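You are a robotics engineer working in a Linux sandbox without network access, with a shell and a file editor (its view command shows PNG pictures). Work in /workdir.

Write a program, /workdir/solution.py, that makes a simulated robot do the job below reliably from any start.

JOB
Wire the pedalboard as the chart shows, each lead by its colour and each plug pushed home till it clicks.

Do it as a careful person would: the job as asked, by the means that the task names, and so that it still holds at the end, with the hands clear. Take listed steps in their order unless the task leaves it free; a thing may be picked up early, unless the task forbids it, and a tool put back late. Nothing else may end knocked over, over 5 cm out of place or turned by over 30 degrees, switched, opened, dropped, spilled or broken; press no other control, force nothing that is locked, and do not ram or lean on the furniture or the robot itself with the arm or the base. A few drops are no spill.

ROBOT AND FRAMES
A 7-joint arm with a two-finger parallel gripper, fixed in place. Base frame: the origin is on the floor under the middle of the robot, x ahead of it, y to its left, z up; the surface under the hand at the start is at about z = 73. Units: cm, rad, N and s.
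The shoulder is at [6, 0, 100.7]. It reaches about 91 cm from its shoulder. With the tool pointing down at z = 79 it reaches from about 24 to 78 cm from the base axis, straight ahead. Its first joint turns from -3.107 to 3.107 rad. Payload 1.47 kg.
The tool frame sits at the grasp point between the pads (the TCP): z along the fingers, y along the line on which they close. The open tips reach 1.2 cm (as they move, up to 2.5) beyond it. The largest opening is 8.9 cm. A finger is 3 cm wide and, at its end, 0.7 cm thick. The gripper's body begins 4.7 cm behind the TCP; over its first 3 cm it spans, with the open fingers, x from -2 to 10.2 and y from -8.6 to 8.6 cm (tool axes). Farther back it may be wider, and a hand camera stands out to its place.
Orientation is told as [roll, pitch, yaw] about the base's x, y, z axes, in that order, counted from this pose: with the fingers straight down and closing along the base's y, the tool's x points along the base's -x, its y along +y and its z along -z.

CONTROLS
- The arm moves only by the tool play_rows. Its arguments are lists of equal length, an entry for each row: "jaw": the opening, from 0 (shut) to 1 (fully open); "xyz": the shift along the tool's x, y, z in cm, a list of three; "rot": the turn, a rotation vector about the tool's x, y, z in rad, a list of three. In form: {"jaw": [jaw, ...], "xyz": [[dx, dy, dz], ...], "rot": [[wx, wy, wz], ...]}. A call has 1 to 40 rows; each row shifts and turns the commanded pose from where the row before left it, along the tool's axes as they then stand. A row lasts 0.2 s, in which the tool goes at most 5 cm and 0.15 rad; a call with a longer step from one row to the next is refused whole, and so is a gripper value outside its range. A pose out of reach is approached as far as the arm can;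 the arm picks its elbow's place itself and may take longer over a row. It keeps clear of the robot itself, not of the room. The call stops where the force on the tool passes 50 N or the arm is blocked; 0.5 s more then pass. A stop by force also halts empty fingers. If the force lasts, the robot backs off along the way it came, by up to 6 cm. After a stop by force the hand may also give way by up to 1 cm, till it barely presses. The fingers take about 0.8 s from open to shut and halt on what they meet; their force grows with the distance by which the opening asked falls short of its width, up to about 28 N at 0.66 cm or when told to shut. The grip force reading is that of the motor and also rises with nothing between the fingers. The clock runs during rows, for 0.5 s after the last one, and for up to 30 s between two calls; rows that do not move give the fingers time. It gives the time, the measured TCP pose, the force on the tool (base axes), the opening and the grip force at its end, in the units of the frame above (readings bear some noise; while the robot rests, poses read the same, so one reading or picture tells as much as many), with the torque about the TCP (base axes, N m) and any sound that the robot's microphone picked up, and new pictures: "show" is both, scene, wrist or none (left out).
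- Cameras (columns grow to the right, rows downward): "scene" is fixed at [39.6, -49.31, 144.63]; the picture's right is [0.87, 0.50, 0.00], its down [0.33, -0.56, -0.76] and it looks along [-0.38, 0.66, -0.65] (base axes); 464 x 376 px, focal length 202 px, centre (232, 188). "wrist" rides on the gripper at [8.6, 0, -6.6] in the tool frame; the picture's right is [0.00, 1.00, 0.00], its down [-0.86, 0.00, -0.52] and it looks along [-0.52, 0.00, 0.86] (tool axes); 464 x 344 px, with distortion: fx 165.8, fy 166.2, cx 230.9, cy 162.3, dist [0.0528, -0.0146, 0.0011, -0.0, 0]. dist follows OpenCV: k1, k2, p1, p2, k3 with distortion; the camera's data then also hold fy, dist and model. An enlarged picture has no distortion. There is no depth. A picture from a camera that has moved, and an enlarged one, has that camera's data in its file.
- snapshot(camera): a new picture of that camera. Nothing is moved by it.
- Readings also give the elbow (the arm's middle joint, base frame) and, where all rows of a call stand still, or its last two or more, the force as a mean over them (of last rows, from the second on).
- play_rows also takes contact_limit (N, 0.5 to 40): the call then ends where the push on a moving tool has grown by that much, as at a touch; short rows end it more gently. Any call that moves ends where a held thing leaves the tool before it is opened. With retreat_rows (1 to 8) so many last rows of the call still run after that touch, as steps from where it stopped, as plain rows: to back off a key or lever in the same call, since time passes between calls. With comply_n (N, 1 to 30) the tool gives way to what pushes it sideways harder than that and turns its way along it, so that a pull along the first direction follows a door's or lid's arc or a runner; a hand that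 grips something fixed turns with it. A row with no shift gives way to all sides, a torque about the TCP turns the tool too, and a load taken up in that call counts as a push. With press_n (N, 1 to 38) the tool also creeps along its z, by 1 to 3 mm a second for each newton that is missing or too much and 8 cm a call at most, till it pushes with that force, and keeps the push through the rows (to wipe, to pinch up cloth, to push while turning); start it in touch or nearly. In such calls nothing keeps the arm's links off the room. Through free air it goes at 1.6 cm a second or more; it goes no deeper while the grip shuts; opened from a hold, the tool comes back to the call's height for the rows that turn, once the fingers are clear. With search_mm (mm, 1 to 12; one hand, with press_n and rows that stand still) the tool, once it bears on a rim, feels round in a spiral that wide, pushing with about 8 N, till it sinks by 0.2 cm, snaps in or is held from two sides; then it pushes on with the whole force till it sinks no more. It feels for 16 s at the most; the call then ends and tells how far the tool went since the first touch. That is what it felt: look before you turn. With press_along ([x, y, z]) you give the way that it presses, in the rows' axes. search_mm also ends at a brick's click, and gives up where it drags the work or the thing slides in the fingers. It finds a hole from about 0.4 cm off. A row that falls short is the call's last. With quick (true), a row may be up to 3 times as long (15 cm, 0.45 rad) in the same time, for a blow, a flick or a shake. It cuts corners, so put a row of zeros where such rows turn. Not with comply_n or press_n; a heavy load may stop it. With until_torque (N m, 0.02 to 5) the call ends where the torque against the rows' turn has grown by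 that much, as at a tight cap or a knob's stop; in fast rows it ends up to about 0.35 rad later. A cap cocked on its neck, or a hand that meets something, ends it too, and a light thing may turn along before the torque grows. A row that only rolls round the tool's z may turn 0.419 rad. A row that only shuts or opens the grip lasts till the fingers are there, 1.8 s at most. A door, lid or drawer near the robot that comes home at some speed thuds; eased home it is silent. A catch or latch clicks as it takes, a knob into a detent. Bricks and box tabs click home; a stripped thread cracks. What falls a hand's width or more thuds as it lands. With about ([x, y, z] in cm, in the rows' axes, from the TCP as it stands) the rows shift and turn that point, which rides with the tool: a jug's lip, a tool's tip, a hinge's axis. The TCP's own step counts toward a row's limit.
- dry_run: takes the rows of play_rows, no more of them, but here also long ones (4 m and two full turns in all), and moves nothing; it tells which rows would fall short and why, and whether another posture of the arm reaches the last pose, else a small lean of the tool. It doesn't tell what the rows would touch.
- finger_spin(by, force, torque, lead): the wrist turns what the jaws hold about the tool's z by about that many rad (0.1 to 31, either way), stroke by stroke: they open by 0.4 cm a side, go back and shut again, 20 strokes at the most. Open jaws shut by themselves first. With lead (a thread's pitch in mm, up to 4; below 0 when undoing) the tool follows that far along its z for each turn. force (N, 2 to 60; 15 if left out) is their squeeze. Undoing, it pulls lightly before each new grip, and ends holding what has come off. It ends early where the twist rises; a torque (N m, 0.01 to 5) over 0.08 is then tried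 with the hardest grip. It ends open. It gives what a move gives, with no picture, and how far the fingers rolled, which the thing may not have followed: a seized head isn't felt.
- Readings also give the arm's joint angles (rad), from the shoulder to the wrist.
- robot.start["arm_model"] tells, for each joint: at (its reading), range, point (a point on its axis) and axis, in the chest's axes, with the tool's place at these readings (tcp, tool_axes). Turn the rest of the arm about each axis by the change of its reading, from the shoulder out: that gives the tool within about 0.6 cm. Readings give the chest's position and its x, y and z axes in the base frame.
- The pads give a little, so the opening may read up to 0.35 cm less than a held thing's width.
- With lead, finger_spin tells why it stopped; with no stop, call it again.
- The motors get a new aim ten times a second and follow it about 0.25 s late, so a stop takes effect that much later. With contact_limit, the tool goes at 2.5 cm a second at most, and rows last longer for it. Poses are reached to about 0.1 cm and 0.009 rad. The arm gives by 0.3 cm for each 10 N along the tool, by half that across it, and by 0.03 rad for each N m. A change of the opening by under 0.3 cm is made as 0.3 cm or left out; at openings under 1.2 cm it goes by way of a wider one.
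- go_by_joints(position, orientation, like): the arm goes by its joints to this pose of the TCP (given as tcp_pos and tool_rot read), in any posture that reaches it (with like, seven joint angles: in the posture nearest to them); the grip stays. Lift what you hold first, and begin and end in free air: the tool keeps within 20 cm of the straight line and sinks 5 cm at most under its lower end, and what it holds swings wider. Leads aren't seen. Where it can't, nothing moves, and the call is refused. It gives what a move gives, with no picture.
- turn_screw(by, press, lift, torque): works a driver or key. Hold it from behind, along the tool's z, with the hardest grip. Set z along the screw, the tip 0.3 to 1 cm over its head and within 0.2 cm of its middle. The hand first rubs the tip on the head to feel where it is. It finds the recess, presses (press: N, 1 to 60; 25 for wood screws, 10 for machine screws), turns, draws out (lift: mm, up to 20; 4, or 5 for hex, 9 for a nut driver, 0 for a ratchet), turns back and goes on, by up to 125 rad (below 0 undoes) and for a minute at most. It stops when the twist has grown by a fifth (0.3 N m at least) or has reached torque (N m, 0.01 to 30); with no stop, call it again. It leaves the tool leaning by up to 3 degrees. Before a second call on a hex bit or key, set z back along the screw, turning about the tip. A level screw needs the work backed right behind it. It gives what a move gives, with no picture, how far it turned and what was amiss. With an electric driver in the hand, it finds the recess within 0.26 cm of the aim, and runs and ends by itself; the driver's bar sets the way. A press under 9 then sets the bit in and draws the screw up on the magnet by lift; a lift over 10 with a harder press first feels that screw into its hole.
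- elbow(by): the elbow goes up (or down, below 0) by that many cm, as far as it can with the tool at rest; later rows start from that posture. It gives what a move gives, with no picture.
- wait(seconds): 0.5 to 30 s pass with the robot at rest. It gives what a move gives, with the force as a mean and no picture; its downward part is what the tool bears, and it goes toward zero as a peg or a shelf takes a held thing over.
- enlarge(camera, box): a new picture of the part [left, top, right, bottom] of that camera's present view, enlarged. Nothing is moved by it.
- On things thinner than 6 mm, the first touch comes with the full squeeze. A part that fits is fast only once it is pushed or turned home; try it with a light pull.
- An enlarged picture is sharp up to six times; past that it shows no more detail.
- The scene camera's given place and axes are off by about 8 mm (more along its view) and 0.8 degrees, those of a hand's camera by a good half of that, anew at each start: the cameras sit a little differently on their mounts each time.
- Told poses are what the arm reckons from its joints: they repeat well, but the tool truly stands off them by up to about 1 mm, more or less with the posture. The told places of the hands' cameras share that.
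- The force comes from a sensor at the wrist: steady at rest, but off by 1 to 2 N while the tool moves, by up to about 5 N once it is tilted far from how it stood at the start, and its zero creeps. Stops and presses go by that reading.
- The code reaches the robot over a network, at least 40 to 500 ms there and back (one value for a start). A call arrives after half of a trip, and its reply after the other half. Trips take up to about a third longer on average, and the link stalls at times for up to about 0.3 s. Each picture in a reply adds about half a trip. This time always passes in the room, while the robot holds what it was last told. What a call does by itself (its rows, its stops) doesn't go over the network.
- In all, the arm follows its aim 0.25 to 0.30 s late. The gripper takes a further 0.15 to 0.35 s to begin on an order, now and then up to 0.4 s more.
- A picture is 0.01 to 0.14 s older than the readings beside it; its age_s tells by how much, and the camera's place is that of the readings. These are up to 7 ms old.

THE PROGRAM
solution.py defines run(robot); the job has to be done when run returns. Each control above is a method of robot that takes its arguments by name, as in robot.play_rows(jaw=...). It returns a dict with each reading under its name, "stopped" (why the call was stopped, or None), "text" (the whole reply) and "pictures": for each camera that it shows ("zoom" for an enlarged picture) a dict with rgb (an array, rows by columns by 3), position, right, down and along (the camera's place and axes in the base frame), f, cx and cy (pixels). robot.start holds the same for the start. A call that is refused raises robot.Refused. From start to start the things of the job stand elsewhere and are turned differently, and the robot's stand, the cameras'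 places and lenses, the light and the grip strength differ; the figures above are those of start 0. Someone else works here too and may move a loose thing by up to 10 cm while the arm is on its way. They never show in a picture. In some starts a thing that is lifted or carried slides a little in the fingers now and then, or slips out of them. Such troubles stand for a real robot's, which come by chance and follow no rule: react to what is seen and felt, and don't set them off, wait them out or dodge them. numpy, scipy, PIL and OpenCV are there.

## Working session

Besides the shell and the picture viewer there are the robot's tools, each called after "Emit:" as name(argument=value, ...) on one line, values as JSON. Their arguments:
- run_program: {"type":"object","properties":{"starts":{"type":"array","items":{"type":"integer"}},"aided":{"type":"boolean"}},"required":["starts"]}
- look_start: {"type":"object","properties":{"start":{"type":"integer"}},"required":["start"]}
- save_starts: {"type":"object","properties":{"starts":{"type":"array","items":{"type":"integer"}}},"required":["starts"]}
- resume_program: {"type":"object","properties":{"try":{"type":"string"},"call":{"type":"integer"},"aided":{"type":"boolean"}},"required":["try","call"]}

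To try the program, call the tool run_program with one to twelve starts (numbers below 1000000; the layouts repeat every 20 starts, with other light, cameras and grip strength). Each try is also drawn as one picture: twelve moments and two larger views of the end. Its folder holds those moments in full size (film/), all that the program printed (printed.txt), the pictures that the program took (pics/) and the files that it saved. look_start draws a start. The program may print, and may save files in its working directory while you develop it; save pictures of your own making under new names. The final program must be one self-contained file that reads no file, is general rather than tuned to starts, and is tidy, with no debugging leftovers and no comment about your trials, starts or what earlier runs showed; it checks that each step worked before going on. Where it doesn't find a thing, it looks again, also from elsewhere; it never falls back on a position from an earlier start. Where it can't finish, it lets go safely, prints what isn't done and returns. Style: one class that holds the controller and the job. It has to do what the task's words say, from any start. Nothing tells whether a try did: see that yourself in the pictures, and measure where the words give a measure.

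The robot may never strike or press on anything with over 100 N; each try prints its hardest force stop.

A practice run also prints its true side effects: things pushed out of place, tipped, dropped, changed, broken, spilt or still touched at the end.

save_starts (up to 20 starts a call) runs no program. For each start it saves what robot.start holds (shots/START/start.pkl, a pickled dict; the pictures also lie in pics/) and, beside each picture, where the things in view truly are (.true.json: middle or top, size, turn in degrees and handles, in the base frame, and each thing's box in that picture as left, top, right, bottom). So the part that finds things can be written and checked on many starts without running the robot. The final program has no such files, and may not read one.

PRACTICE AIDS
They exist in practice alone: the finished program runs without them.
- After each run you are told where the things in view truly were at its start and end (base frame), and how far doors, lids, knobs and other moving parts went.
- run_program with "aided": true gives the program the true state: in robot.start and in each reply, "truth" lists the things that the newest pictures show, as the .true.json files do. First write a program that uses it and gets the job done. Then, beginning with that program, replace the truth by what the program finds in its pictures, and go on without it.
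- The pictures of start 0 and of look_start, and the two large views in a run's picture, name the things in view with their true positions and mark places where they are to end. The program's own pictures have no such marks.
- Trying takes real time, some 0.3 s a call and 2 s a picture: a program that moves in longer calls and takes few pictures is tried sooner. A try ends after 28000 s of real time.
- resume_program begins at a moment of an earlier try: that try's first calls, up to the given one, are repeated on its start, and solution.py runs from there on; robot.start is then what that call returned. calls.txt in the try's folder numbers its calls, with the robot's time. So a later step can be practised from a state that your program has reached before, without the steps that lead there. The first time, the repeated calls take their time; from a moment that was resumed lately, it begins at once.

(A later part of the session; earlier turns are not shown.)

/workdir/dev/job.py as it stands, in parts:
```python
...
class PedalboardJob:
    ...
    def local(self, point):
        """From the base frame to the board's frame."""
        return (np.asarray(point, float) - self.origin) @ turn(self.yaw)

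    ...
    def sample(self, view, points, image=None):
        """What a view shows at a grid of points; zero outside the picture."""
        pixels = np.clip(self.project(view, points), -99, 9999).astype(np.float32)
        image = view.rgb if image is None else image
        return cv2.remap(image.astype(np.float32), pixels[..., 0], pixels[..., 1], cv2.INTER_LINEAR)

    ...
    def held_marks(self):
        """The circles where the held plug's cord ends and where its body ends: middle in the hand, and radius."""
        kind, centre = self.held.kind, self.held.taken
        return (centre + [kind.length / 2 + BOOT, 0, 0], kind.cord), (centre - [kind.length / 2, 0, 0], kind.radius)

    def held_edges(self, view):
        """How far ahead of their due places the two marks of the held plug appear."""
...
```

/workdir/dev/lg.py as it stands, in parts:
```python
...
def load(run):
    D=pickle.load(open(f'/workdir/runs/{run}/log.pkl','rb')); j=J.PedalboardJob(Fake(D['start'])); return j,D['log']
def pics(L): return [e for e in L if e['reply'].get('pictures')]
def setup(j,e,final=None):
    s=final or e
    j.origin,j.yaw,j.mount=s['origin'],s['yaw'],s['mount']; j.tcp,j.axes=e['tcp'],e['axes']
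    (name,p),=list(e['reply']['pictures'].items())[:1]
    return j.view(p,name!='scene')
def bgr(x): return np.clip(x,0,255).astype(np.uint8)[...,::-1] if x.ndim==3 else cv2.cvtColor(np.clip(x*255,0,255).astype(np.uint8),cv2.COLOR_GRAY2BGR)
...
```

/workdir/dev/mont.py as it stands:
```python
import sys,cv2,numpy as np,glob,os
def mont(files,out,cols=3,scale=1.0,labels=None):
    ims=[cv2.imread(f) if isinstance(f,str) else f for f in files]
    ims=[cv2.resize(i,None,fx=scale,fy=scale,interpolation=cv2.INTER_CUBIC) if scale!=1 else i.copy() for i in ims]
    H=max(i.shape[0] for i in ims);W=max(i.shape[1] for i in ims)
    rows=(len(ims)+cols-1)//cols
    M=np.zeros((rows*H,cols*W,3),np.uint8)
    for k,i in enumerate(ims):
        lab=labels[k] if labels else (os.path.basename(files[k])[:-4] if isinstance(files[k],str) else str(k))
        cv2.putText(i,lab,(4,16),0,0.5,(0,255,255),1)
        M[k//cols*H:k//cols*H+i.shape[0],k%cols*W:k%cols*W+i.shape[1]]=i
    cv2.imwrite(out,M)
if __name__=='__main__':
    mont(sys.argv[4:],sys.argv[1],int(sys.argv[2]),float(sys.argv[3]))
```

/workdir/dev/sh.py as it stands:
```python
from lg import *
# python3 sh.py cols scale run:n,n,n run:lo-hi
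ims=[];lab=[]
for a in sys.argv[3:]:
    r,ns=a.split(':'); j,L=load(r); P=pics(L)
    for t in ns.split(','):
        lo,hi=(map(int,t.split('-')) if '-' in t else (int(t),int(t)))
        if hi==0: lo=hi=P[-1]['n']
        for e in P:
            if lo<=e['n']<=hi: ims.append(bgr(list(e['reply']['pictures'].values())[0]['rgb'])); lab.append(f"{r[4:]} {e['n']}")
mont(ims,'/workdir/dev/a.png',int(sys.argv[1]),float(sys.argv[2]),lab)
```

View /workdir/dev/a.png

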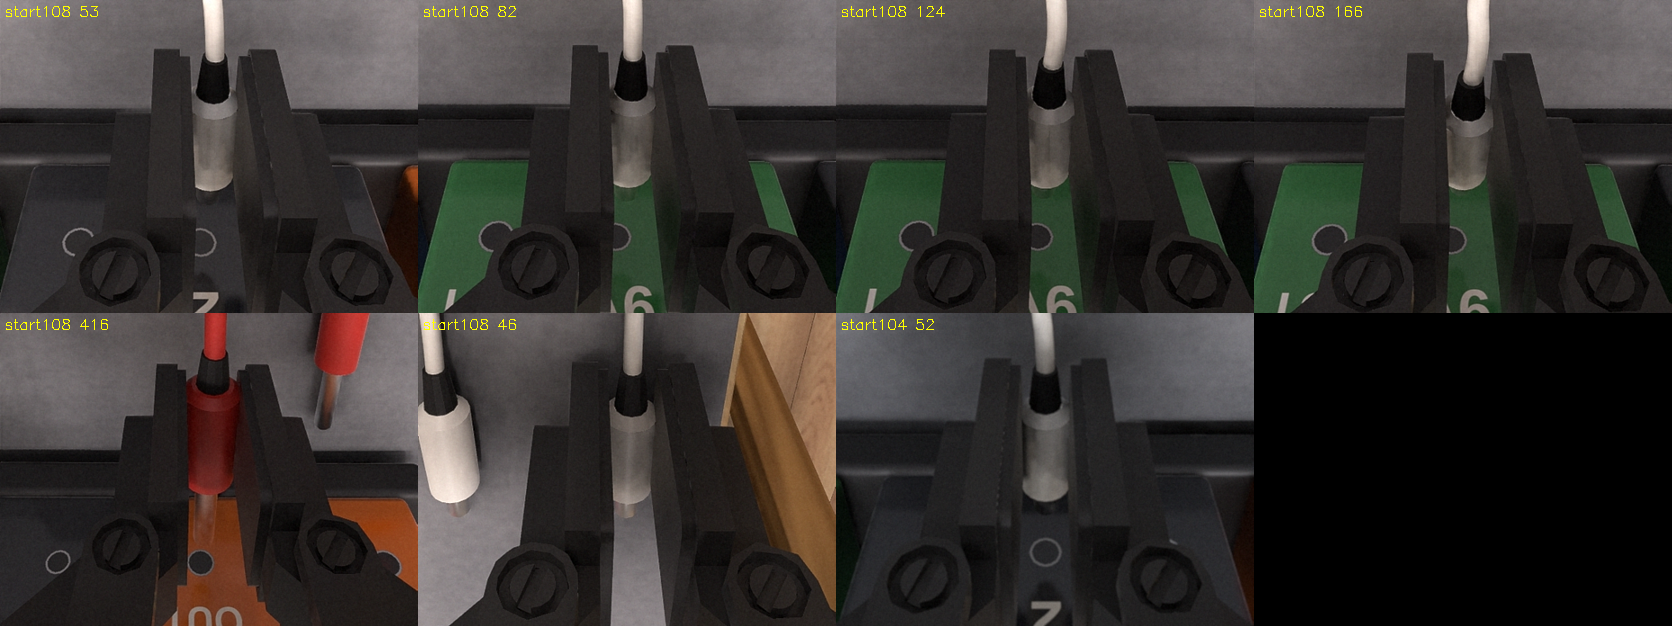

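```bash
cd /workdir/dev; python3 - <<'EOF'
from lg import *
np.set_printoptions(precision=2,suppress=True,linewidth=200)
j,L=load('013_start108')
for e in L[404:446]:
    r=e['reply']; j.origin,j.yaw=e['origin'],e['yaw']
    if 'tcp_pos' in r:
        print(e['n'],e['name'],[s for s in e['stack'] if s not in('go','follow')][:3],j.local(r['tcp_pos']),np.array(r['tool_rot']),np.array(r['wrist_force']),r['opening'],(r['stopped'] or '')[:50])
for run,lo,hi in (('013_start101',246,262),('013_start105',256,270)):
    j,L=load(run)
    for e in L[lo:hi]:
        r=e['reply']
        if e['name']=='dry_run': print(e['n'],r['text'][:420])
        elif 'joint angles' in r: print(e['n'],e['name'],[s for s in e['stack'] if s not in('go','follow')][:3],np.array(r['joint angles']),r['elbow'])
EOF
python3 sh.py 4 0.9 013_start108:401-446
```

```text
406 play_rows ['take', 'take', 'wire'] [-9.26 19.38  2.8 ] [-0.    0.   -1.57] [ 0.1 -0.4 -0.1] 2.16 
407 play_rows ['feel_way', 'take', 'take'] [-9.27 19.45 -2.15] [-0.    0.   -1.57] [ 0.2 -0.3  0.1] 2.16 
408 play_rows ['open_to', 'take', 'take'] [-9.23 19.34 -2.18] [-0.    0.   -1.57] [ 0.3 -0.3  0.1] 1.36 
411 play_rows ['feel_way', 'move_held', 'carry_to'] [-9.27 19.45 -1.32] [-0.    0.   -1.57] [ 0.1 -0.4 -0.2] 1.36 
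412 play_rows ['feel_way', 'move_held', 'carry_to'] [-9.25 19.41  5.04] [-0.    0.   -1.57] [ 0.3 -0.1 -0.1] 1.36 
413 play_rows ['feel_way', 'move_held', 'carry_to'] [-8.86 12.87  4.99] [-0. -0.  0.] [ 0.2 -0.1 -0.2] 1.36 
414 play_rows ['feel_way', 'move_held', 'carry_to'] [-6.35 12.84  5.01] [-0. -0. -0.] [ 0.3 -0.2 -0.3] 1.36 
415 play_rows ['feel_way', 'move_held', 'carry_to'] [-6.26 12.85  2.  ] [-0. -0. -0.] [ 0.3 -0.4  0. ] 1.36 
417 play_rows ['feel_way', 'move_held', 'put_back'] [-9.83 12.92  2.02] [-0. -0. -0.] [ 0.5 -0.2 -0.3] 1.36 
418 play_rows ['feel_way', 'move_held', 'put_back'] [-9.81 12.88  5.03] [-0. -0. -0.] [ 0.4 -0.3 -0.3] 1.36 
419 play_rows ['feel_way', 'move_held', 'put_back'] [-9.3  19.98  4.99] [-0.   -0.15 -1.57] [ 0.  -0.4  0. ] 1.36 
420 play_rows ['feel_way', 'put_back', 'put_back'] [-9.26 20.2  -1.06] [ 0.   -0.14 -1.57] [0.4 0.2 1.5] 1.36 stopped in row 18: the force on the tool changed b
421 play_rows ['feel_way', 'put_back', 'put_back'] [-9.27 20.12 -1.05] [ 0.   -0.14 -1.57] [ 0.3 -0.4  0.1] 1.36 stopped in row 3: the force on the tool changed by
422 play_rows ['feel_way', 'put_back', 'put_back'] [-9.25 20.16 -1.06] [-0.   -0.14 -1.57] [0.4 0.  1.2] 1.36 stopped in row 3: the force on the tool changed by
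423 play_rows ['feel_way', 'put_back', 'put_back'] [-9.24 20.16 -1.07] [ 0.   -0.14 -1.57] [0.4 0.  1.1] 1.36 stopped in row 3: the force on the tool changed by
424 play_rows ['release', 'put_back', 'put_back'] [-9.23 20.07 -1.07] [ 0.   -0.14 -1.57] [ 0.1 -0.2  0.4] 1.36 
425 play_rows ['open_to', 'release', 'put_back'] [-9.24 20.08 -1.07] [ 0.   -0.14 -1.57] [ 0.4 -0.2  0.3] 2.16 
426 play_rows ['release', 'put_back', 'put_back'] [-9.32 21.15  4.8 ] [ 0.   -0.14 -1.57] [ 0.3 -0.3  0.1] 2.11 
427 play_rows ['travel', 'put_camera', 'look_down'] [-9.22 21.15 13.97] [ 0.   -0.14 -1.57] [ 0.3 -0.4  0.1] 2.11 
428 play_rows ['travel', 'put_camera', 'look_down'] [-5.56 24.04 10.49] [-0.  0.  0.] [ 0.  -0.4  0.2] 2.11 
430 play_rows ['travel', 'put_camera', 'look_down'] [-5.68 23.96 14.02] [-0.  0.  0.] [ 0.5 -0.3  0. ] 2.11 
431 play_rows ['travel', 'put_camera', 'look_down'] [-2.64 23.6  10.41] [-0.01  0.    0.  ] [ 0.4 -0.2  0.2] 2.11 
433 play_rows ['travel', 'hover', 'close_look'] [-2.62 23.68 13.99] [-0.  0.  0.] [ 0.2 -0.5  0. ] 2.11 
434 play_rows ['travel', 'hover', 'close_look'] [-6.89 19.32  4.9 ] [-0.06  0.   -0.15] [ 0.2 -0.6  0.2] 2.11 
436 play_rows ['travel', 'put_camera', 'look_down'] [-6.9  19.36 13.94] [-0.06  0.   -0.15] [-0.1 -0.2  0. ] 2.11 
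437 play_rows ['travel', 'put_camera', 'look_down'] [-8.97 14.31 11.41] [-0. -0. -0.] [ 0.3 -0.2  0.1] 2.11 
439 play_rows ['travel', 'put_camera', 'look_down'] [-8.96 14.37 14.07] [-0. -0. -0.] [ 0.5 -0.6  0.3] 2.11 
440 play_rows ['travel', 'put_camera', 'look_down'] [-8.97 24.39 11.46] [-0. -0. -0.] [ 0.3 -0.3  0.6] 2.11 
442 play_rows ['travel', 'put_camera', 'look_down'] [-8.99 24.31 13.97] [-0. -0. -0.] [ 0.1 -0.2  0. ] 2.11 
443 play_rows ['travel', 'put_camera', 'look_down'] [-0.93 19.29 11.37] [-0.  0. -0.] [ 0.1 -0.3  0.1] 2.11 
445 play_rows ['travel', 'put_camera', 'look_down'] [-0.92 19.32 13.95] [-0. -0. -0.] [ 0.1  0.  -0.2] 2.11 
446 play_rows ['travel', 'put_camera', 'look_down'] [-3.05 23.74 10.33] [-0.  0. -0.] [ 0.4 -0.2  0.2] 2.11 
247 play_rows ['travel', 'put_camera', 'look_down'] [ 0.83  0.09 -0.27  2.16  0.03  0.89  2.9 ] [12.3, 4.82, 129.4]
249 play_rows ['travel', 'hover', 'close_look'] [ 0.83  0.04 -0.26  2.11  0.01  0.99  2.92] [11.2, 3.7, 129.78]
250 go_by_joints ['wind_wrist', 'travel', 'hover'] [ 0.73 -0.03 -0.07  2.19  0.    0.98 -2.7 ] [9.62, 2.69, 130.1]
251 play_rows ['travel', 'hover', 'close_look'] [ 2.45 -0.76 -1.68  2.23 -0.92  1.04 -2.42] [25.19, -9.18, 121.48]
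253 play_rows ['take', 'take', 'wire'] [ 2.48 -0.78 -1.75  2.24 -0.96  1.   -2.4 ] [26.0, -8.9, 120.89]
254 play_rows ['feel_way', 'take', 'take'] [ 2.58 -0.84 -1.9   2.24 -1.08  0.93 -2.34] [28.1, -7.88, 119.0]
255 play_rows ['open_to', 'take', 'take'] [ 2.58 -0.84 -1.9   2.24 -1.08  0.93 -2.34] [28.1, -7.88, 119.0]
257 would fall short: row 6, 7, 8, 9, 10 (row 6: joint 1 at its end (1 is at the shoulder); short by 1.3 cm and 0.017 rad; another posture of the arm reaches the last pose)
258 would fall short: row 6, 7, 8, 9, 10 (row 6: joint 1 at its end (1 is at the shoulder); short by 4.2 cm and 0.035 rad; another posture of the arm reaches the last pose)
259 would fall short: row 6, 7, 8, 9, 10 (row 6: joint 1 at its end (1 is at the shoulder); short by 6.7 cm and 0.105 rad; another posture of the arm reaches the last pose)
260 would fall short: row 17, 18, 19, 20, 21, 22, 23 (row 17: joint 1, 7 at its end (1 is at the shoulder); short by 0.7 cm and 0.14 rad; another posture of the arm reaches the last pose)
261 play_rows ['feel_way', 'move_held', 'put_back'] [ 2.57 -0.83 -1.87  2.24 -1.06  0.94 -2.35] [27.79, -8.1, 119.28]
262 play_rows ['feel_way', 'move_held', 'put_back'] [ 2.55 -0.82 -1.84  2.24 -1.04  0.95 -2.36] [27.4, -8.31, 119.7]
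257 play_rows ['travel', 'hover', 'close_look'] [ 0.68  0.06 -0.16  2.08  0.01  1.    2.88] [11.88, 3.7, 129.6]
258 go_by_joints ['wind_wrist', 'travel', 'hover'] [ 0.59 -0.01  0.04  2.17  0.    0.99 -2.7 ] [10.01, 2.91, 130.1]
259 play_rows ['travel', 'hover', 'close_look'] [ 2.44 -0.7  -1.72  2.22 -0.85  1.   -2.5 ] [24.29, -8.61, 122.61]
261 play_rows ['take', 'take', 'wire'] [ 2.49 -0.72 -1.79  2.23 -0.9   0.96 -2.48] [25.2, -8.19, 121.87]
262 play_rows ['feel_way', 'take', 'take'] [ 2.59 -0.79 -1.94  2.23 -1.02  0.88 -2.42] [27.39, -7.52, 120.0]
263 play_rows ['open_to', 'take', 'take'] [ 2.59 -0.79 -1.94  2.23 -1.02  0.88 -2.42] [27.39, -7.52, 120.0]
265 would fall short: row 7, 8, 9, 10 (row 7: joint 1 at its end (1 is at the shoulder); short by 2.5 cm and 0.0 rad; another posture of the arm reaches the last pose)
266 would fall short: row 6, 7, 8, 9, 10 (row 6: joint 1 at its end (1 is at the shoulder); short by 3.3 cm and 0.035 rad; another posture of the arm reaches the last pose)
267 would fall short: row 6, 7, 8, 9, 10 (row 6: joint 1 at its end (1 is at the shoulder); short by 5.8 cm and 0.087 rad; another posture of the arm reaches the last pose)
268 would fall short: row 17, 18, 19, 20, 21, 22, 23 (row 17: joint 1, 7 at its end (1 is at the shoulder); short by 0.4 cm and 0.087 rad; another posture of the arm reaches the last pose)
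269 play_rows ['feel_way', 'move_held', 'put_back'] [ 2.57 -0.78 -1.91  2.23 -1.    0.9  -2.43] [27.09, -7.7, 120.3]
270 play_rows ['feel_way', 'move_held', 'put_back'] [ 2.55 -0.77 -1.88  2.23 -0.98  0.92 -2.44] [26.71, -7.79, 120.61]
```

View /workdir/dev/a.png

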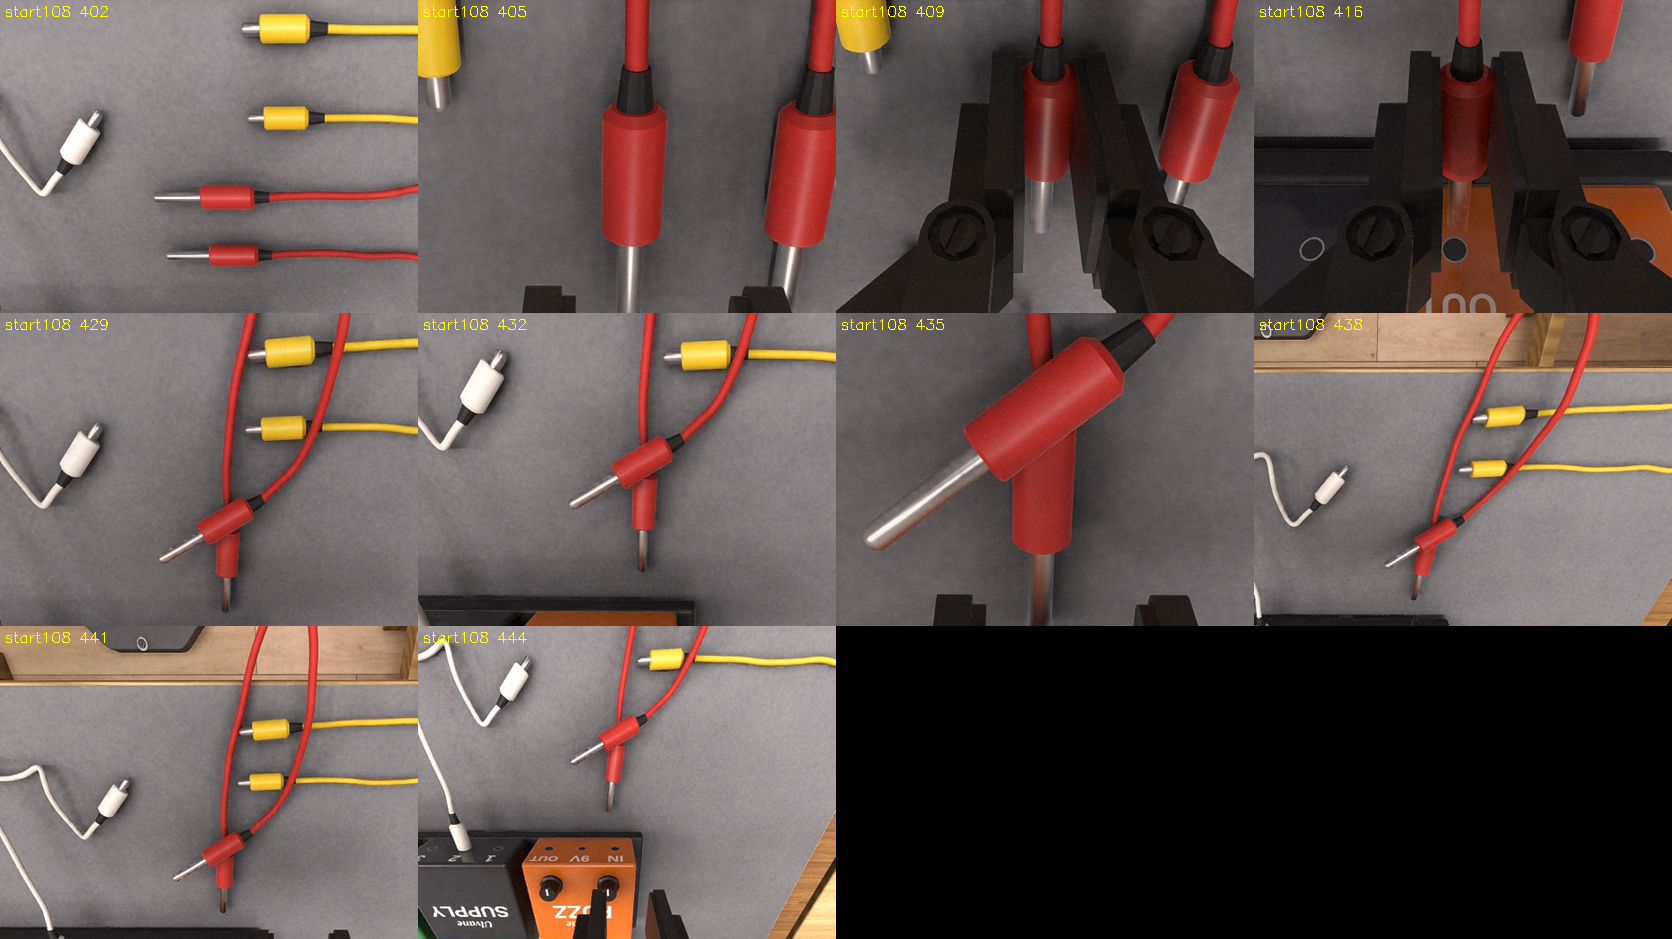

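```bash
cd /workdir/dev; grep -nE "seats|yellow|push|rock|cord near" ../runs/013_start108/dev.txt | grep -v survey | cut -c1-190 | head -70; cat t15.py
```

```text
8:[59 t=114]   push 4 True 0.0 0.31 [-0.09 -0.11 -0.02] [-8.  -2.4  0.7] max 14.5
83:[444 t=974]   cord near [-10.56  19.42  -4.13] None
89:[462 t=1004]   cord near [-10.59  19.5   -4.13] None
105:[523 t=1121]   push 9 True 0.0 0.41 [-0.01 -0.09 -0.05] [-11.2   -1.49   1.9 ] max 14.3
111:[557 t=1183]   rock 0.09 [-0.78 -0.09 -0.19] [-17.7   -3.09   3.  ] -> [-12.3   -3.59   1.8 ] False
112:[560 t=1186]   push 8 True 0.0 0.95 [ 0.62 -0.14 -0.09] [-9.1  -2.59 -0.5 ] max 18.2
185:[935 t=1997] fit yellow [-16.82  23.05] h-1.47 s0.64 | dz0.11 p0.29 s0.69 err -
187:yellow lead: something is in the way of the fingers
188:[948 t=2020] fit yellow [-17.18  22.93] h-1.60 s0.76 | dz-0.09 p-0.09 s0.78 err -
190:yellow lead: something is in the way of the fingers
191:[962 t=2040]   cord near [-17.08  26.93  -4.25] namespace(position=array([-17.2 ,  28.53,  -2.25]), heading=np.float64(-1.5707963267948966))
192:yellow lead: there is no room to grip the plug
193:[981 t=2078] fit yellow [-16.82  22.85] h-1.65 s0.72 | dz-0.01 p-0.02 s0.73 err -
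195:yellow lead: something is in the way of the fingers
196:[998 t=2103]   cord near [-16.5   26.84  -4.25] namespace(position=array([-13.5 ,  26.94,  -2.25]), heading=np.float64(-1.5707963267948966))
197:[1013 t=2139] fit yellow [-11.85  27.44] h-1.61 s0.93 | dz0.04 p-0.01 s0.94 err -
202:[1031 t=2168]   push 1 True 0.0 0.43 [ 0.01 -0.11  0.02] [-10.7   -3.09   4.4 ] max 15.1
203:[1040 t=2182] fit yellow [-17.11  22.14] h-1.57 s0.95 | dz0.01 p-0.01 s0.95 err -
205:yellow lead: something is in the way of the fingers
206:[1054 t=2207] fit yellow [-17.31  22.13] h-1.66 s0.95 | dz0.02 p-0.03 s0.96 err -
208:yellow lead: something is in the way of the fingers
209:[1071 t=2231]   cord near [-16.96  26.11  -4.25] namespace(position=array([-14.6 ,  28.11,  -2.25]), heading=np.float64(0.2617993877991494))
210:[1087 t=2264] fit yellow [-17.4   29.66] h-2.30 s0.84 | dz0.09 p0.11 s0.91 err -
212:yellow lead: something is in the way of the fingers
213:[1103 t=2292] fit yellow [-17.6   29.78] h-2.41 s0.89 | dz0.09 p0.04 s0.94 err -
215:yellow lead: something is in the way of the fingers
216:[1117 t=2314] seats 1:0.83/-0.0 4:0.91/-0.0 9:0.51/0.1 8:0.77/-0.0
296:[1524 t=3222]   cord near [-11.93  20.19  -3.18] namespace(position=array([-12.63,  21.59,  -2.02]), heading=np.float64(-0.7853981633974483))
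303:[1554 t=3275]   cord near [-13.18  27.27  -4.13] namespace(position=array([-14.5 ,  27.37,  -0.82]), heading=np.float64(-0.7853981633974483))
310:[1584 t=3327]   cord near [-17.58  29.76  -3.29] None
390:yellow lead: the plug is not where it was
392:yellow lead: no loose plug was found
393:[1974 t=4160]   cord near [-14.63  32.46  -4.25] namespace(position=array([-13.3 ,  33.06,  -2.25]), heading=np.float64(0.2617993877991494))
394:[1990 t=4192] fit yellow [-16.52  35.9 ] h-2.98 s0.86 | dz0.12 p0.00 s0.92 err -
396:yellow lead: something is in the way of the fingers
397:[2004 t=4218] fit yellow [-16.48  35.69] h-2.95 s0.91 | dz0.04 p-0.02 s0.92 err -
399:yellow lead: something is in the way of the fingers
400:[2021 t=4242]   cord near [-12.55  36.46  -4.25] namespace(position=array([-12.05,  36.26,  -2.25]), heading=np.float64(0.2617993877991494))
401:[2037 t=4272] fit yellow [-16.3   35.85] h-3.00 s0.90 | dz0.06 p0.01 s0.91 err -
403:yellow lead: something is in the way of the fingers
404:[2053 t=4301] fit yellow [-16.3   35.58] h-3.00 s0.91 | dz0.05 p-0.01 s0.92 err -
406:yellow lead: something is in the way of the fingers
407:[2068 t=4322]   cord near [-12.35  36.15  -4.25] namespace(position=array([-11.85,  36.15,  -2.25]), heading=np.float64(0.2617993877991494))
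408:[2084 t=4352] fit yellow [-16.37  35.9 ] h-3.03 s0.90 | dz0.06 p-0.02 s0.92 err -
410:yellow lead: something is in the way of the fingers
411:[2098 t=4379] fit yellow [-16.37  35.95] h-3.06 s0.91 | dz0.06 p-0.02 s0.94 err -
413:yellow lead: something is in the way of the fingers
414:[2113 t=4400]   cord near [-12.39  36.28  -4.25] namespace(position=array([-9.59, 35.88, -2.25]), heading=np.float64(-0.5235987755982988))
415:[2129 t=4433] fit yellow [-18.71  36.75] h3.00 s0.90 | dz0.09 p-0.05 s0.94 err -
417:yellow lead: something is in the way of the fingers
418:[2143 t=4456] seats 1:0.85/-0.0 4:0.97/-0.0 9:0.5/-0.0 8:0.79/-0.0
503:[2579 t=5441]   push 2 False 0.0 -2.04 [-2.71 -0.04  0.04] [-13.1   -2.29   6.  ] max 12.6
506:[2590 t=5455]   rock -0.76 [-1.75 -0.09 -0.04] [-19.7   -7.49   6.4 ] -> [-1.1 -3.2 -6.4] False
507:[2593 t=5461]   rock -0.05 [-0.97 -0.07 -0.21] [-17.5   -6.29   2.3 ] -> [-10.5   -3.99  -2.9 ] False
508:[2597 t=5465]   push 2 True 0.22 0.99 [ 0.33 -0.07 -0.35] [-11.8   -3.69  -1.5 ] max 22.0
520:[2653 t=5593]   push 6 False 0.0 -2.60 [-3.14  0.07 -0.03] [-11.5    0.31   4.2 ] max 10.6
523:[2660 t=5601]   push 6 False 0.22 -2.27 [-2.93 -0.06  0.06] [-14.9    0.31   7.6 ] max 14.8
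526:[2666 t=5608]   push 6 False -0.22 -2.60 [-3.14  0.01 -0.07] [-10.7    0.61   3.  ] max 9.6
529:[2678 t=5624]   rock -0.35 [-1.2  -0.12 -0.17] [-18.5   -1.69   2.1 ] -> [-6.6 -2.3 -4. ] False
530:[2681 t=5627]   push 6 True 0.45 0.43 [-0.11 -0.1  -0.22] [-11.    -2.19  -2.  ] max 18.7
603:[3051 t=6379] fit yellow [-18.28  35.57] h3.02 s0.94 | dz0.06 p-0.02 s0.96 err -
608:[3069 t=6417]   rock -0.02 [-0.94 -0.07  0.09] [-17.5  -2.4   7.8] -> [-10.2  -2.1   6.4] False
609:[3071 t=6419]   push 3 True 0.0 0.38 [-0.12 -0.12  0.1 ] [-10.4  -2.4   5.3] max 19.3
610:[3081 t=6432] seats 1:0.85/0.1 3:0.63/-0.0 2:0.73/-0.0 4:0.91/-0.0 6:0.84/-0.0 9:0.47/0.1 8:0.79/-0.0
from lg import *
import glob,os
np.set_printoptions(precision=2,suppress=True,linewidth=200)
A=[]
for pat in sys.argv[1:]:
  for r in sorted(glob.glob('/workdir/runs/'+pat+'*')):
    r=os.path.basename(r); j,L=load(r); st=0
    for e in pics(L):
        if e['note'].get('held') is None or not e['reply'].get('truth'): continue
        v=setup(j,e); col=e['note']['colour']; k=J.JACK if col in('red','blue') else J.POWER
        j.held=J.Record(kind=k,taken=e['note']['held'],stretch=st); pre=j.local(j.tcp)[2]>0
        c=j.tcp+j.axes@(j.held.taken-[(k.pin-.8)/2,0,0])
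        T=[t for t in e['reply']['truth'] if t['name'].startswith(col) and 'plug' in t['name']]
        t=min(T,key=lambda t:np.linalg.norm(t['centre']-c))
        a,f=j.held_edges(v)
        if not pre:
            st=np.clip(f-a,-.12,.12); A.append((k.pin,0,f-a,0))
            if abs(f-a)>.13: print(r,col,e['n'],'ref',round(a,2),round(f,2))
            continue
        try: j.follow_slide(v)
        except J.Trouble: pass
        p=-np.degrees(j._slide[1]); A.append((k.pin,1+r.startswith('011'),f-a,p-(t['tilt']-90)))
        if abs(p)>2 or abs(t['tilt']-90)>1: print(r,col,e['n'],round(a,2),round(f,2),f'shift {j._slide[0]:.2f} up {p:.1f} true',t['tilt']-90)
A=np.array(A)
for pin in (.95,3):
    for g in (0,1,2):
        B=A[(A[:,0]==pin)&(A[:,1]==g)]
        if len(B): print(pin,g,len(B),B[:,2:].mean(0),B[:,2:].std(0))
```

```bash
cd /workdir/dev; python3 - <<'EOF'
from lg import *
np.set_printoptions(precision=2,suppress=True,linewidth=200)
j,L=load('013_start108')
for e in L[1038:1046]+L[1988:1996]:
    r=e['reply']; j.origin,j.yaw=e['origin'],e['yaw']
    if 'tcp_pos' in r:
        print(e['n'],e['name'],[s for s in e['stack'] if s not in('go','follow')][:3],j.local(r['tcp_pos']),np.array(r['tool_rot']),np.array(r['wrist_force']),r['opening'],np.array(r['joint angles']),r['text'][:150].replace('\n',' '))
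EOF
sed -n '203,215p;394,396p' ../runs/013_start108/dev.txt | cut -c1-150;  python3 sh.py 4 0.9 013_start108:935-935,1036-1040,1054-1054,1087-1087,1990-1990,2575-2580
```

```text
1039 play_rows ['travel', 'hover', 'close_look'] [-17.14  22.7    4.67] [-0.01 -0.01 -1.56] [ 1.1  0.  -0.5] 1.96 [ 0.75  0.16  0.06  2.25 -0.02  0.73 -0.77] time: 2181.9 tcp_pos: [37.87, 32.87, 83.5] tool_rot: [-0.006, -0.007, -1.562] wrist_force: [1.1, 0.0, -0.5] torque: [0.05, 0.13, 0.01] opening: 1.96 g
1041 play_rows ['take', 'take', 'wire'] [-17.1   22.64   2.72] [-0.   -0.01 -1.56] [ 1.3 -0.4 -0.6] 1.96 [ 0.74  0.2   0.06  2.27 -0.02  0.68 -0.77] time: 2183.2 tcp_pos: [37.91, 32.81, 81.55] tool_rot: [-0.004, -0.007, -1.56] wrist_force: [1.3, -0.4, -0.6] torque: [0.1, 0.16, 0.0] opening: 1.96 gr
1042 play_rows ['feel_way', 'take', 'take'] [-17.11  22.68  -1.53] [-0.   -0.01 -1.56] [ 1.1 -0.3  1.3] 1.91 [ 0.74  0.3   0.06  2.29 -0.04  0.56 -0.75] time: 2186.6 tcp_pos: [37.9, 32.85, 77.3] tool_rot: [-0.004, -0.005, -1.56] wrist_force: [1.1, -0.3, 1.3] torque: [0.07, 0.11, 0.0] opening: 1.91 gras
1043 play_rows ['feel_way', 'take', 'take'] [-17.1   22.74  -1.63] [ 0.    0.   -1.56] [1.2 0.4 2. ] 1.91 [ 0.74  0.3   0.06  2.29 -0.04  0.55 -0.75] time: 2187.9 tcp_pos: [37.91, 32.91, 77.2] tool_rot: [0.0, 0.0, -1.564] wrist_force: [1.2, 0.4, 2.0] torque: [0.12, 0.16, 0.01] opening: 1.91 grasp_fo
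1044 play_rows ['feel_way', 'take', 'take'] [-17.12  22.71  -1.65] [ 0.    0.   -1.57] [1.5 0.3 2. ] 1.96 [ 0.74  0.3   0.06  2.29 -0.04  0.54 -0.75] time: 2189.2 tcp_pos: [37.89, 32.88, 77.18] tool_rot: [0.003, 0.004, -1.566] wrist_force: [1.5, 0.3, 2.0] torque: [0.12, 0.14, 0.0] opening: 1.96 gras
1045 play_rows ['feel_way', 'take', 'take'] [-17.05  22.79  -1.71] [ 0.   -0.   -1.57] [0.9 0.8 3.3] 1.91 [ 0.74  0.31  0.06  2.29 -0.04  0.55 -0.74] time: 2190.5 tcp_pos: [37.96, 32.96, 77.12] tool_rot: [0.002, -0.002, -1.566] wrist_force: [0.9, 0.8, 3.3] torque: [0.1, 0.11, 0.0] opening: 1.91 gras
1046 play_rows ['release', 'let_go', 'wire'] [-17.1   22.76  -1.7 ] [ 0.   -0.   -1.57] [1.8 0.6 2.6] 1.91 [ 0.74  0.31  0.06  2.29 -0.04  0.55 -0.74] time: 2191.4 tcp_pos: [37.91, 32.93, 77.13] tool_rot: [0.002, -0.002, -1.567] wrist_force: [1.8, 0.6, 2.6] mean force: [1.56, 0.75, 2.87] torque: [0.1
1989 play_rows ['travel', 'hover', 'close_look'] [-15.73  36.02   4.75] [-0.  0. -3.] [ 1.9  0.  -1. ] 2.0 [ 0.96  0.47 -0.02  1.8   0.02  0.87  0.79] time: 4191.7 tcp_pos: [39.23, 46.16, 83.58] tool_rot: [-0.002, 0.0, -2.997] wrist_force: [1.9, 0.0, -1.0] torque: [0.05, 0.26, 0.0] opening: 2.0 grasp
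1991 play_rows ['take', 'take', 'wire'] [-15.82  36.05   2.79] [-0.    0.   -2.98] [ 1.7  0.  -1. ] 2.0 [ 0.96  0.5  -0.02  1.81  0.01  0.82  0.78] time: 4193.0 tcp_pos: [39.14, 46.19, 81.62] tool_rot: [-0.003, 0.002, -2.978] wrist_force: [1.7, 0.0, -1.0] torque: [0.04, 0.23, 0.0] opening: 2.0 gra
1992 play_rows ['feel_way', 'take', 'take'] [-15.7   36.15  -1.39] [-0.01  0.   -2.98] [ 2.2 -0.1  1. ] 1.96 [ 0.96  0.58 -0.01  1.82  0.01  0.73  0.78] time: 4196.5 tcp_pos: [39.26, 46.29, 77.44] tool_rot: [-0.005, 0.003, -2.979] wrist_force: [2.2, -0.1, 1.0] torque: [0.1, 0.22, 0.0] opening: 1.96 gra
1993 play_rows ['feel_way', 'take', 'take'] [-15.68  36.08  -1.52] [ 0.    0.01 -2.98] [2.4 0.6 2.4] 1.87 [ 0.96  0.59 -0.02  1.82  0.01  0.73  0.78] time: 4198.1 tcp_pos: [39.28, 46.22, 77.31] tool_rot: [0.002, 0.005, -2.979] wrist_force: [2.4, 0.6, 2.4] torque: [0.05, 0.2, 0.0] opening: 1.87 grasp
1994 play_rows ['release', 'let_go', 'wire'] [-15.71  36.06  -1.51] [ 0.    0.   -2.98] [2.4 0.3 2.1] 1.87 [ 0.96  0.58 -0.02  1.82  0.01  0.73  0.78] time: 4199.0 tcp_pos: [39.25, 46.2, 77.32] tool_rot: [0.002, 0.004, -2.981] wrist_force: [2.4, 0.3, 2.1] mean force: [2.33, 0.36, 1.97] torque: [0.09,
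1995 play_rows ['open_to', 'release', 'let_go'] [-15.72  36.04  -1.51] [ 0.    0.   -2.98] [2.4 0.3 2.2] 1.87 [ 0.96  0.58 -0.02  1.82  0.01  0.73  0.78] time: 4199.9 tcp_pos: [39.24, 46.18, 77.32] tool_rot: [0.002, 0.004, -2.981] wrist_force: [2.4, 0.3, 2.2] mean force: [2.41, 0.32, 2.15] torque: [0.08
1996 play_rows ['release', 'let_go', 'wire'] [-15.62  36.04   4.37] [ 0.    0.   -2.98] [ 1.6 -0.2 -1. ] 1.91 [ 0.96  0.48 -0.01  1.79  0.    0.87  0.78] time: 4201.6 tcp_pos: [39.34, 46.18, 83.2] tool_rot: [0.003, 0.002, -2.979] wrist_force: [1.6, -0.2, -1.0] torque: [0.08, 0.21, 0.0] opening: 1.91 gra
[1040 t=2182] fit yellow [-17.11  22.14] h-1.57 s0.95 | dz0.01 p-0.01 s0.95 err -
[1045 t=2190]   take roll 0.0 gap 0.55 open 1.91 [ 0.06 -0.1   0.49] j7 -0.745 
yellow lead: something is in the way of the fingers
[1054 t=2207] fit yellow [-17.31  22.13] h-1.66 s0.95 | dz0.02 p-0.03 s0.96 err -
[1059 t=2216]   take roll 0.0 gap 0.67 open 1.96 [-0.04  0.02  0.52] j7 -0.642 
yellow lead: something is in the way of the fingers
[1071 t=2231]   cord near [-16.96  26.11  -4.25] namespace(position=array([-14.6 ,  28.11,  -2.25]), heading=np.float64(0.2617993877991494))
[1087 t=2264] fit yellow [-17.4   29.66] h-2.30 s0.84 | dz0.09 p0.11 s0.91 err -
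[1092 t=2273]   take roll 0.0 gap 4.25 open 1.87 [0.08 0.07 0.73] j7 0.065 
yellow lead: something is in the way of the fingers
[1103 t=2292] fit yellow [-17.6   29.78] h-2.41 s0.89 | dz0.09 p0.04 s0.94 err -
[1107 t=2300]   take roll 0.0 gap 4.53 open 1.87 [0.14 0.08 0.62] j7 0.188 
yellow lead: something is in the way of the fingers
[1990 t=4192] fit yellow [-16.52  35.9 ] h-2.98 s0.86 | dz0.12 p0.00 s0.92 err -
[1993 t=4198]   take roll 0.0 gap 0.55 open 1.87 [0.1  0.05 0.68] j7 0.784 
yellow lead: something is in the way of the fingers
```

View /workdir/dev/a.png

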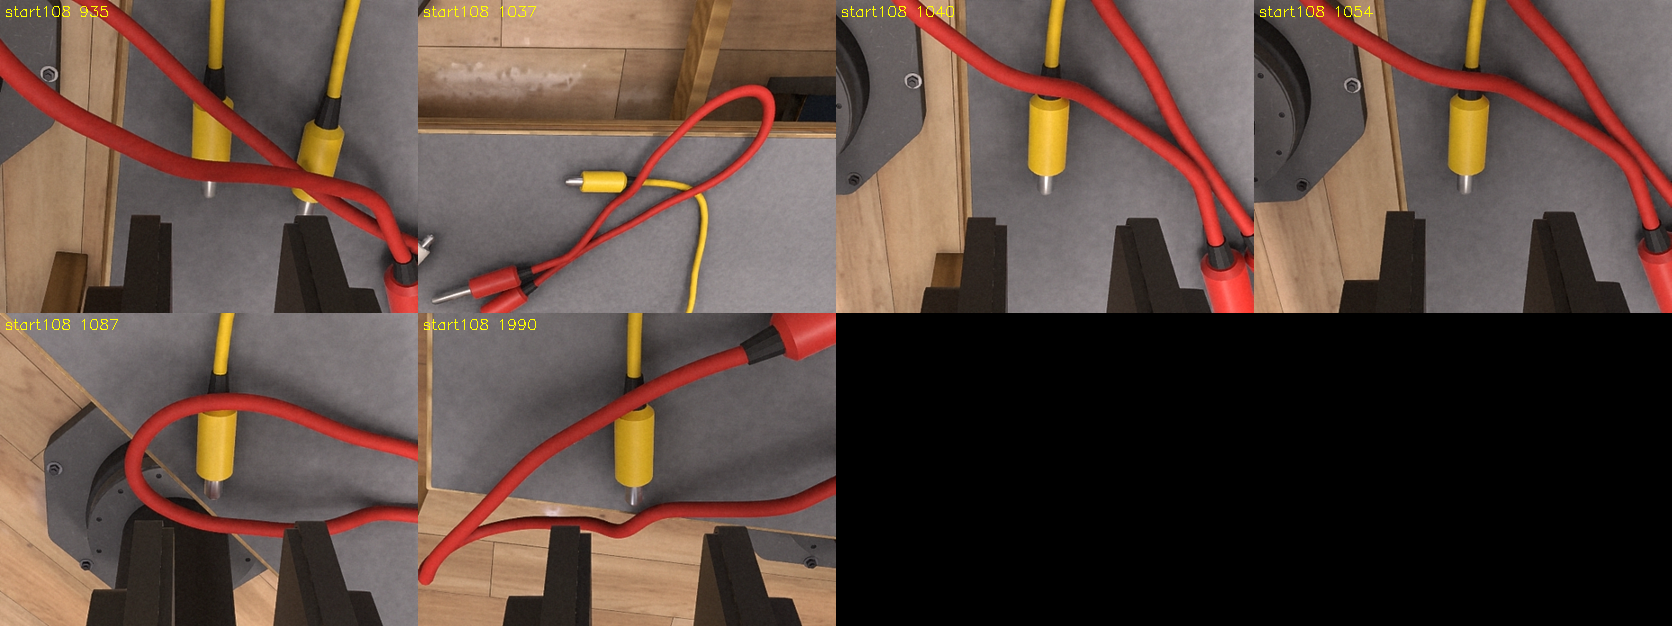

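```bash
cd /workdir/dev; cat > t16.py <<'EOF'
from lg import *
# rectified strips along the held plug: reference and later, with the found edges
import glob,os
np.set_printoptions(precision=2,suppress=True,linewidth=200)
ims=[];lab=[]
for a in sys.argv[1:]:
    r,cols=a.split(':'); j,L=load(r); c=0
    for e in pics(L):
        if e['note'].get('held') is None or e['note']['colour'] not in cols.split(','): continue
        c+=1
        if c>12: break
        v=setup(j,e); col=e['note']['colour']; k=J.JACK if col in('red','blue') else J.POWER
        j.held=J.Record(kind=k,taken=e['note']['held'],stretch=0,lead=J.Record(colour=col))
        a_,f=j.held_edges(v)
        view = J.Record(**{**vars(v), "position": j.lens.position, "axes": j.lens.axes, "tool": j.lens.tool})
        ahead,angles=np.arange(-0.8,0.8,0.01),np.linspace(-1.4,1.4,90); T=[]
        for (middle,radius),at in zip(j.held_marks(),(a_,f)):
            rim = middle + radius * np.c_[0 * angles, np.sin(angles), -np.cos(angles)]
            im=bgr(1.4*j.sample(view, rim - ahead[:, None, None] * [1, 0, 0])).copy()
            cv2.line(im,(0,int((at+.8)*100)),(12,int((at+.8)*100)),(0,255,0),1); T.append(im)
        ims.append(np.vstack(T)); lab.append(f"{e['n']}")
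mont(ims,'/workdir/dev/a.png',12,1.4,lab)
EOF
python3 t16.py 013_start108:red 013_start108:white
```

```text
(no output)
```

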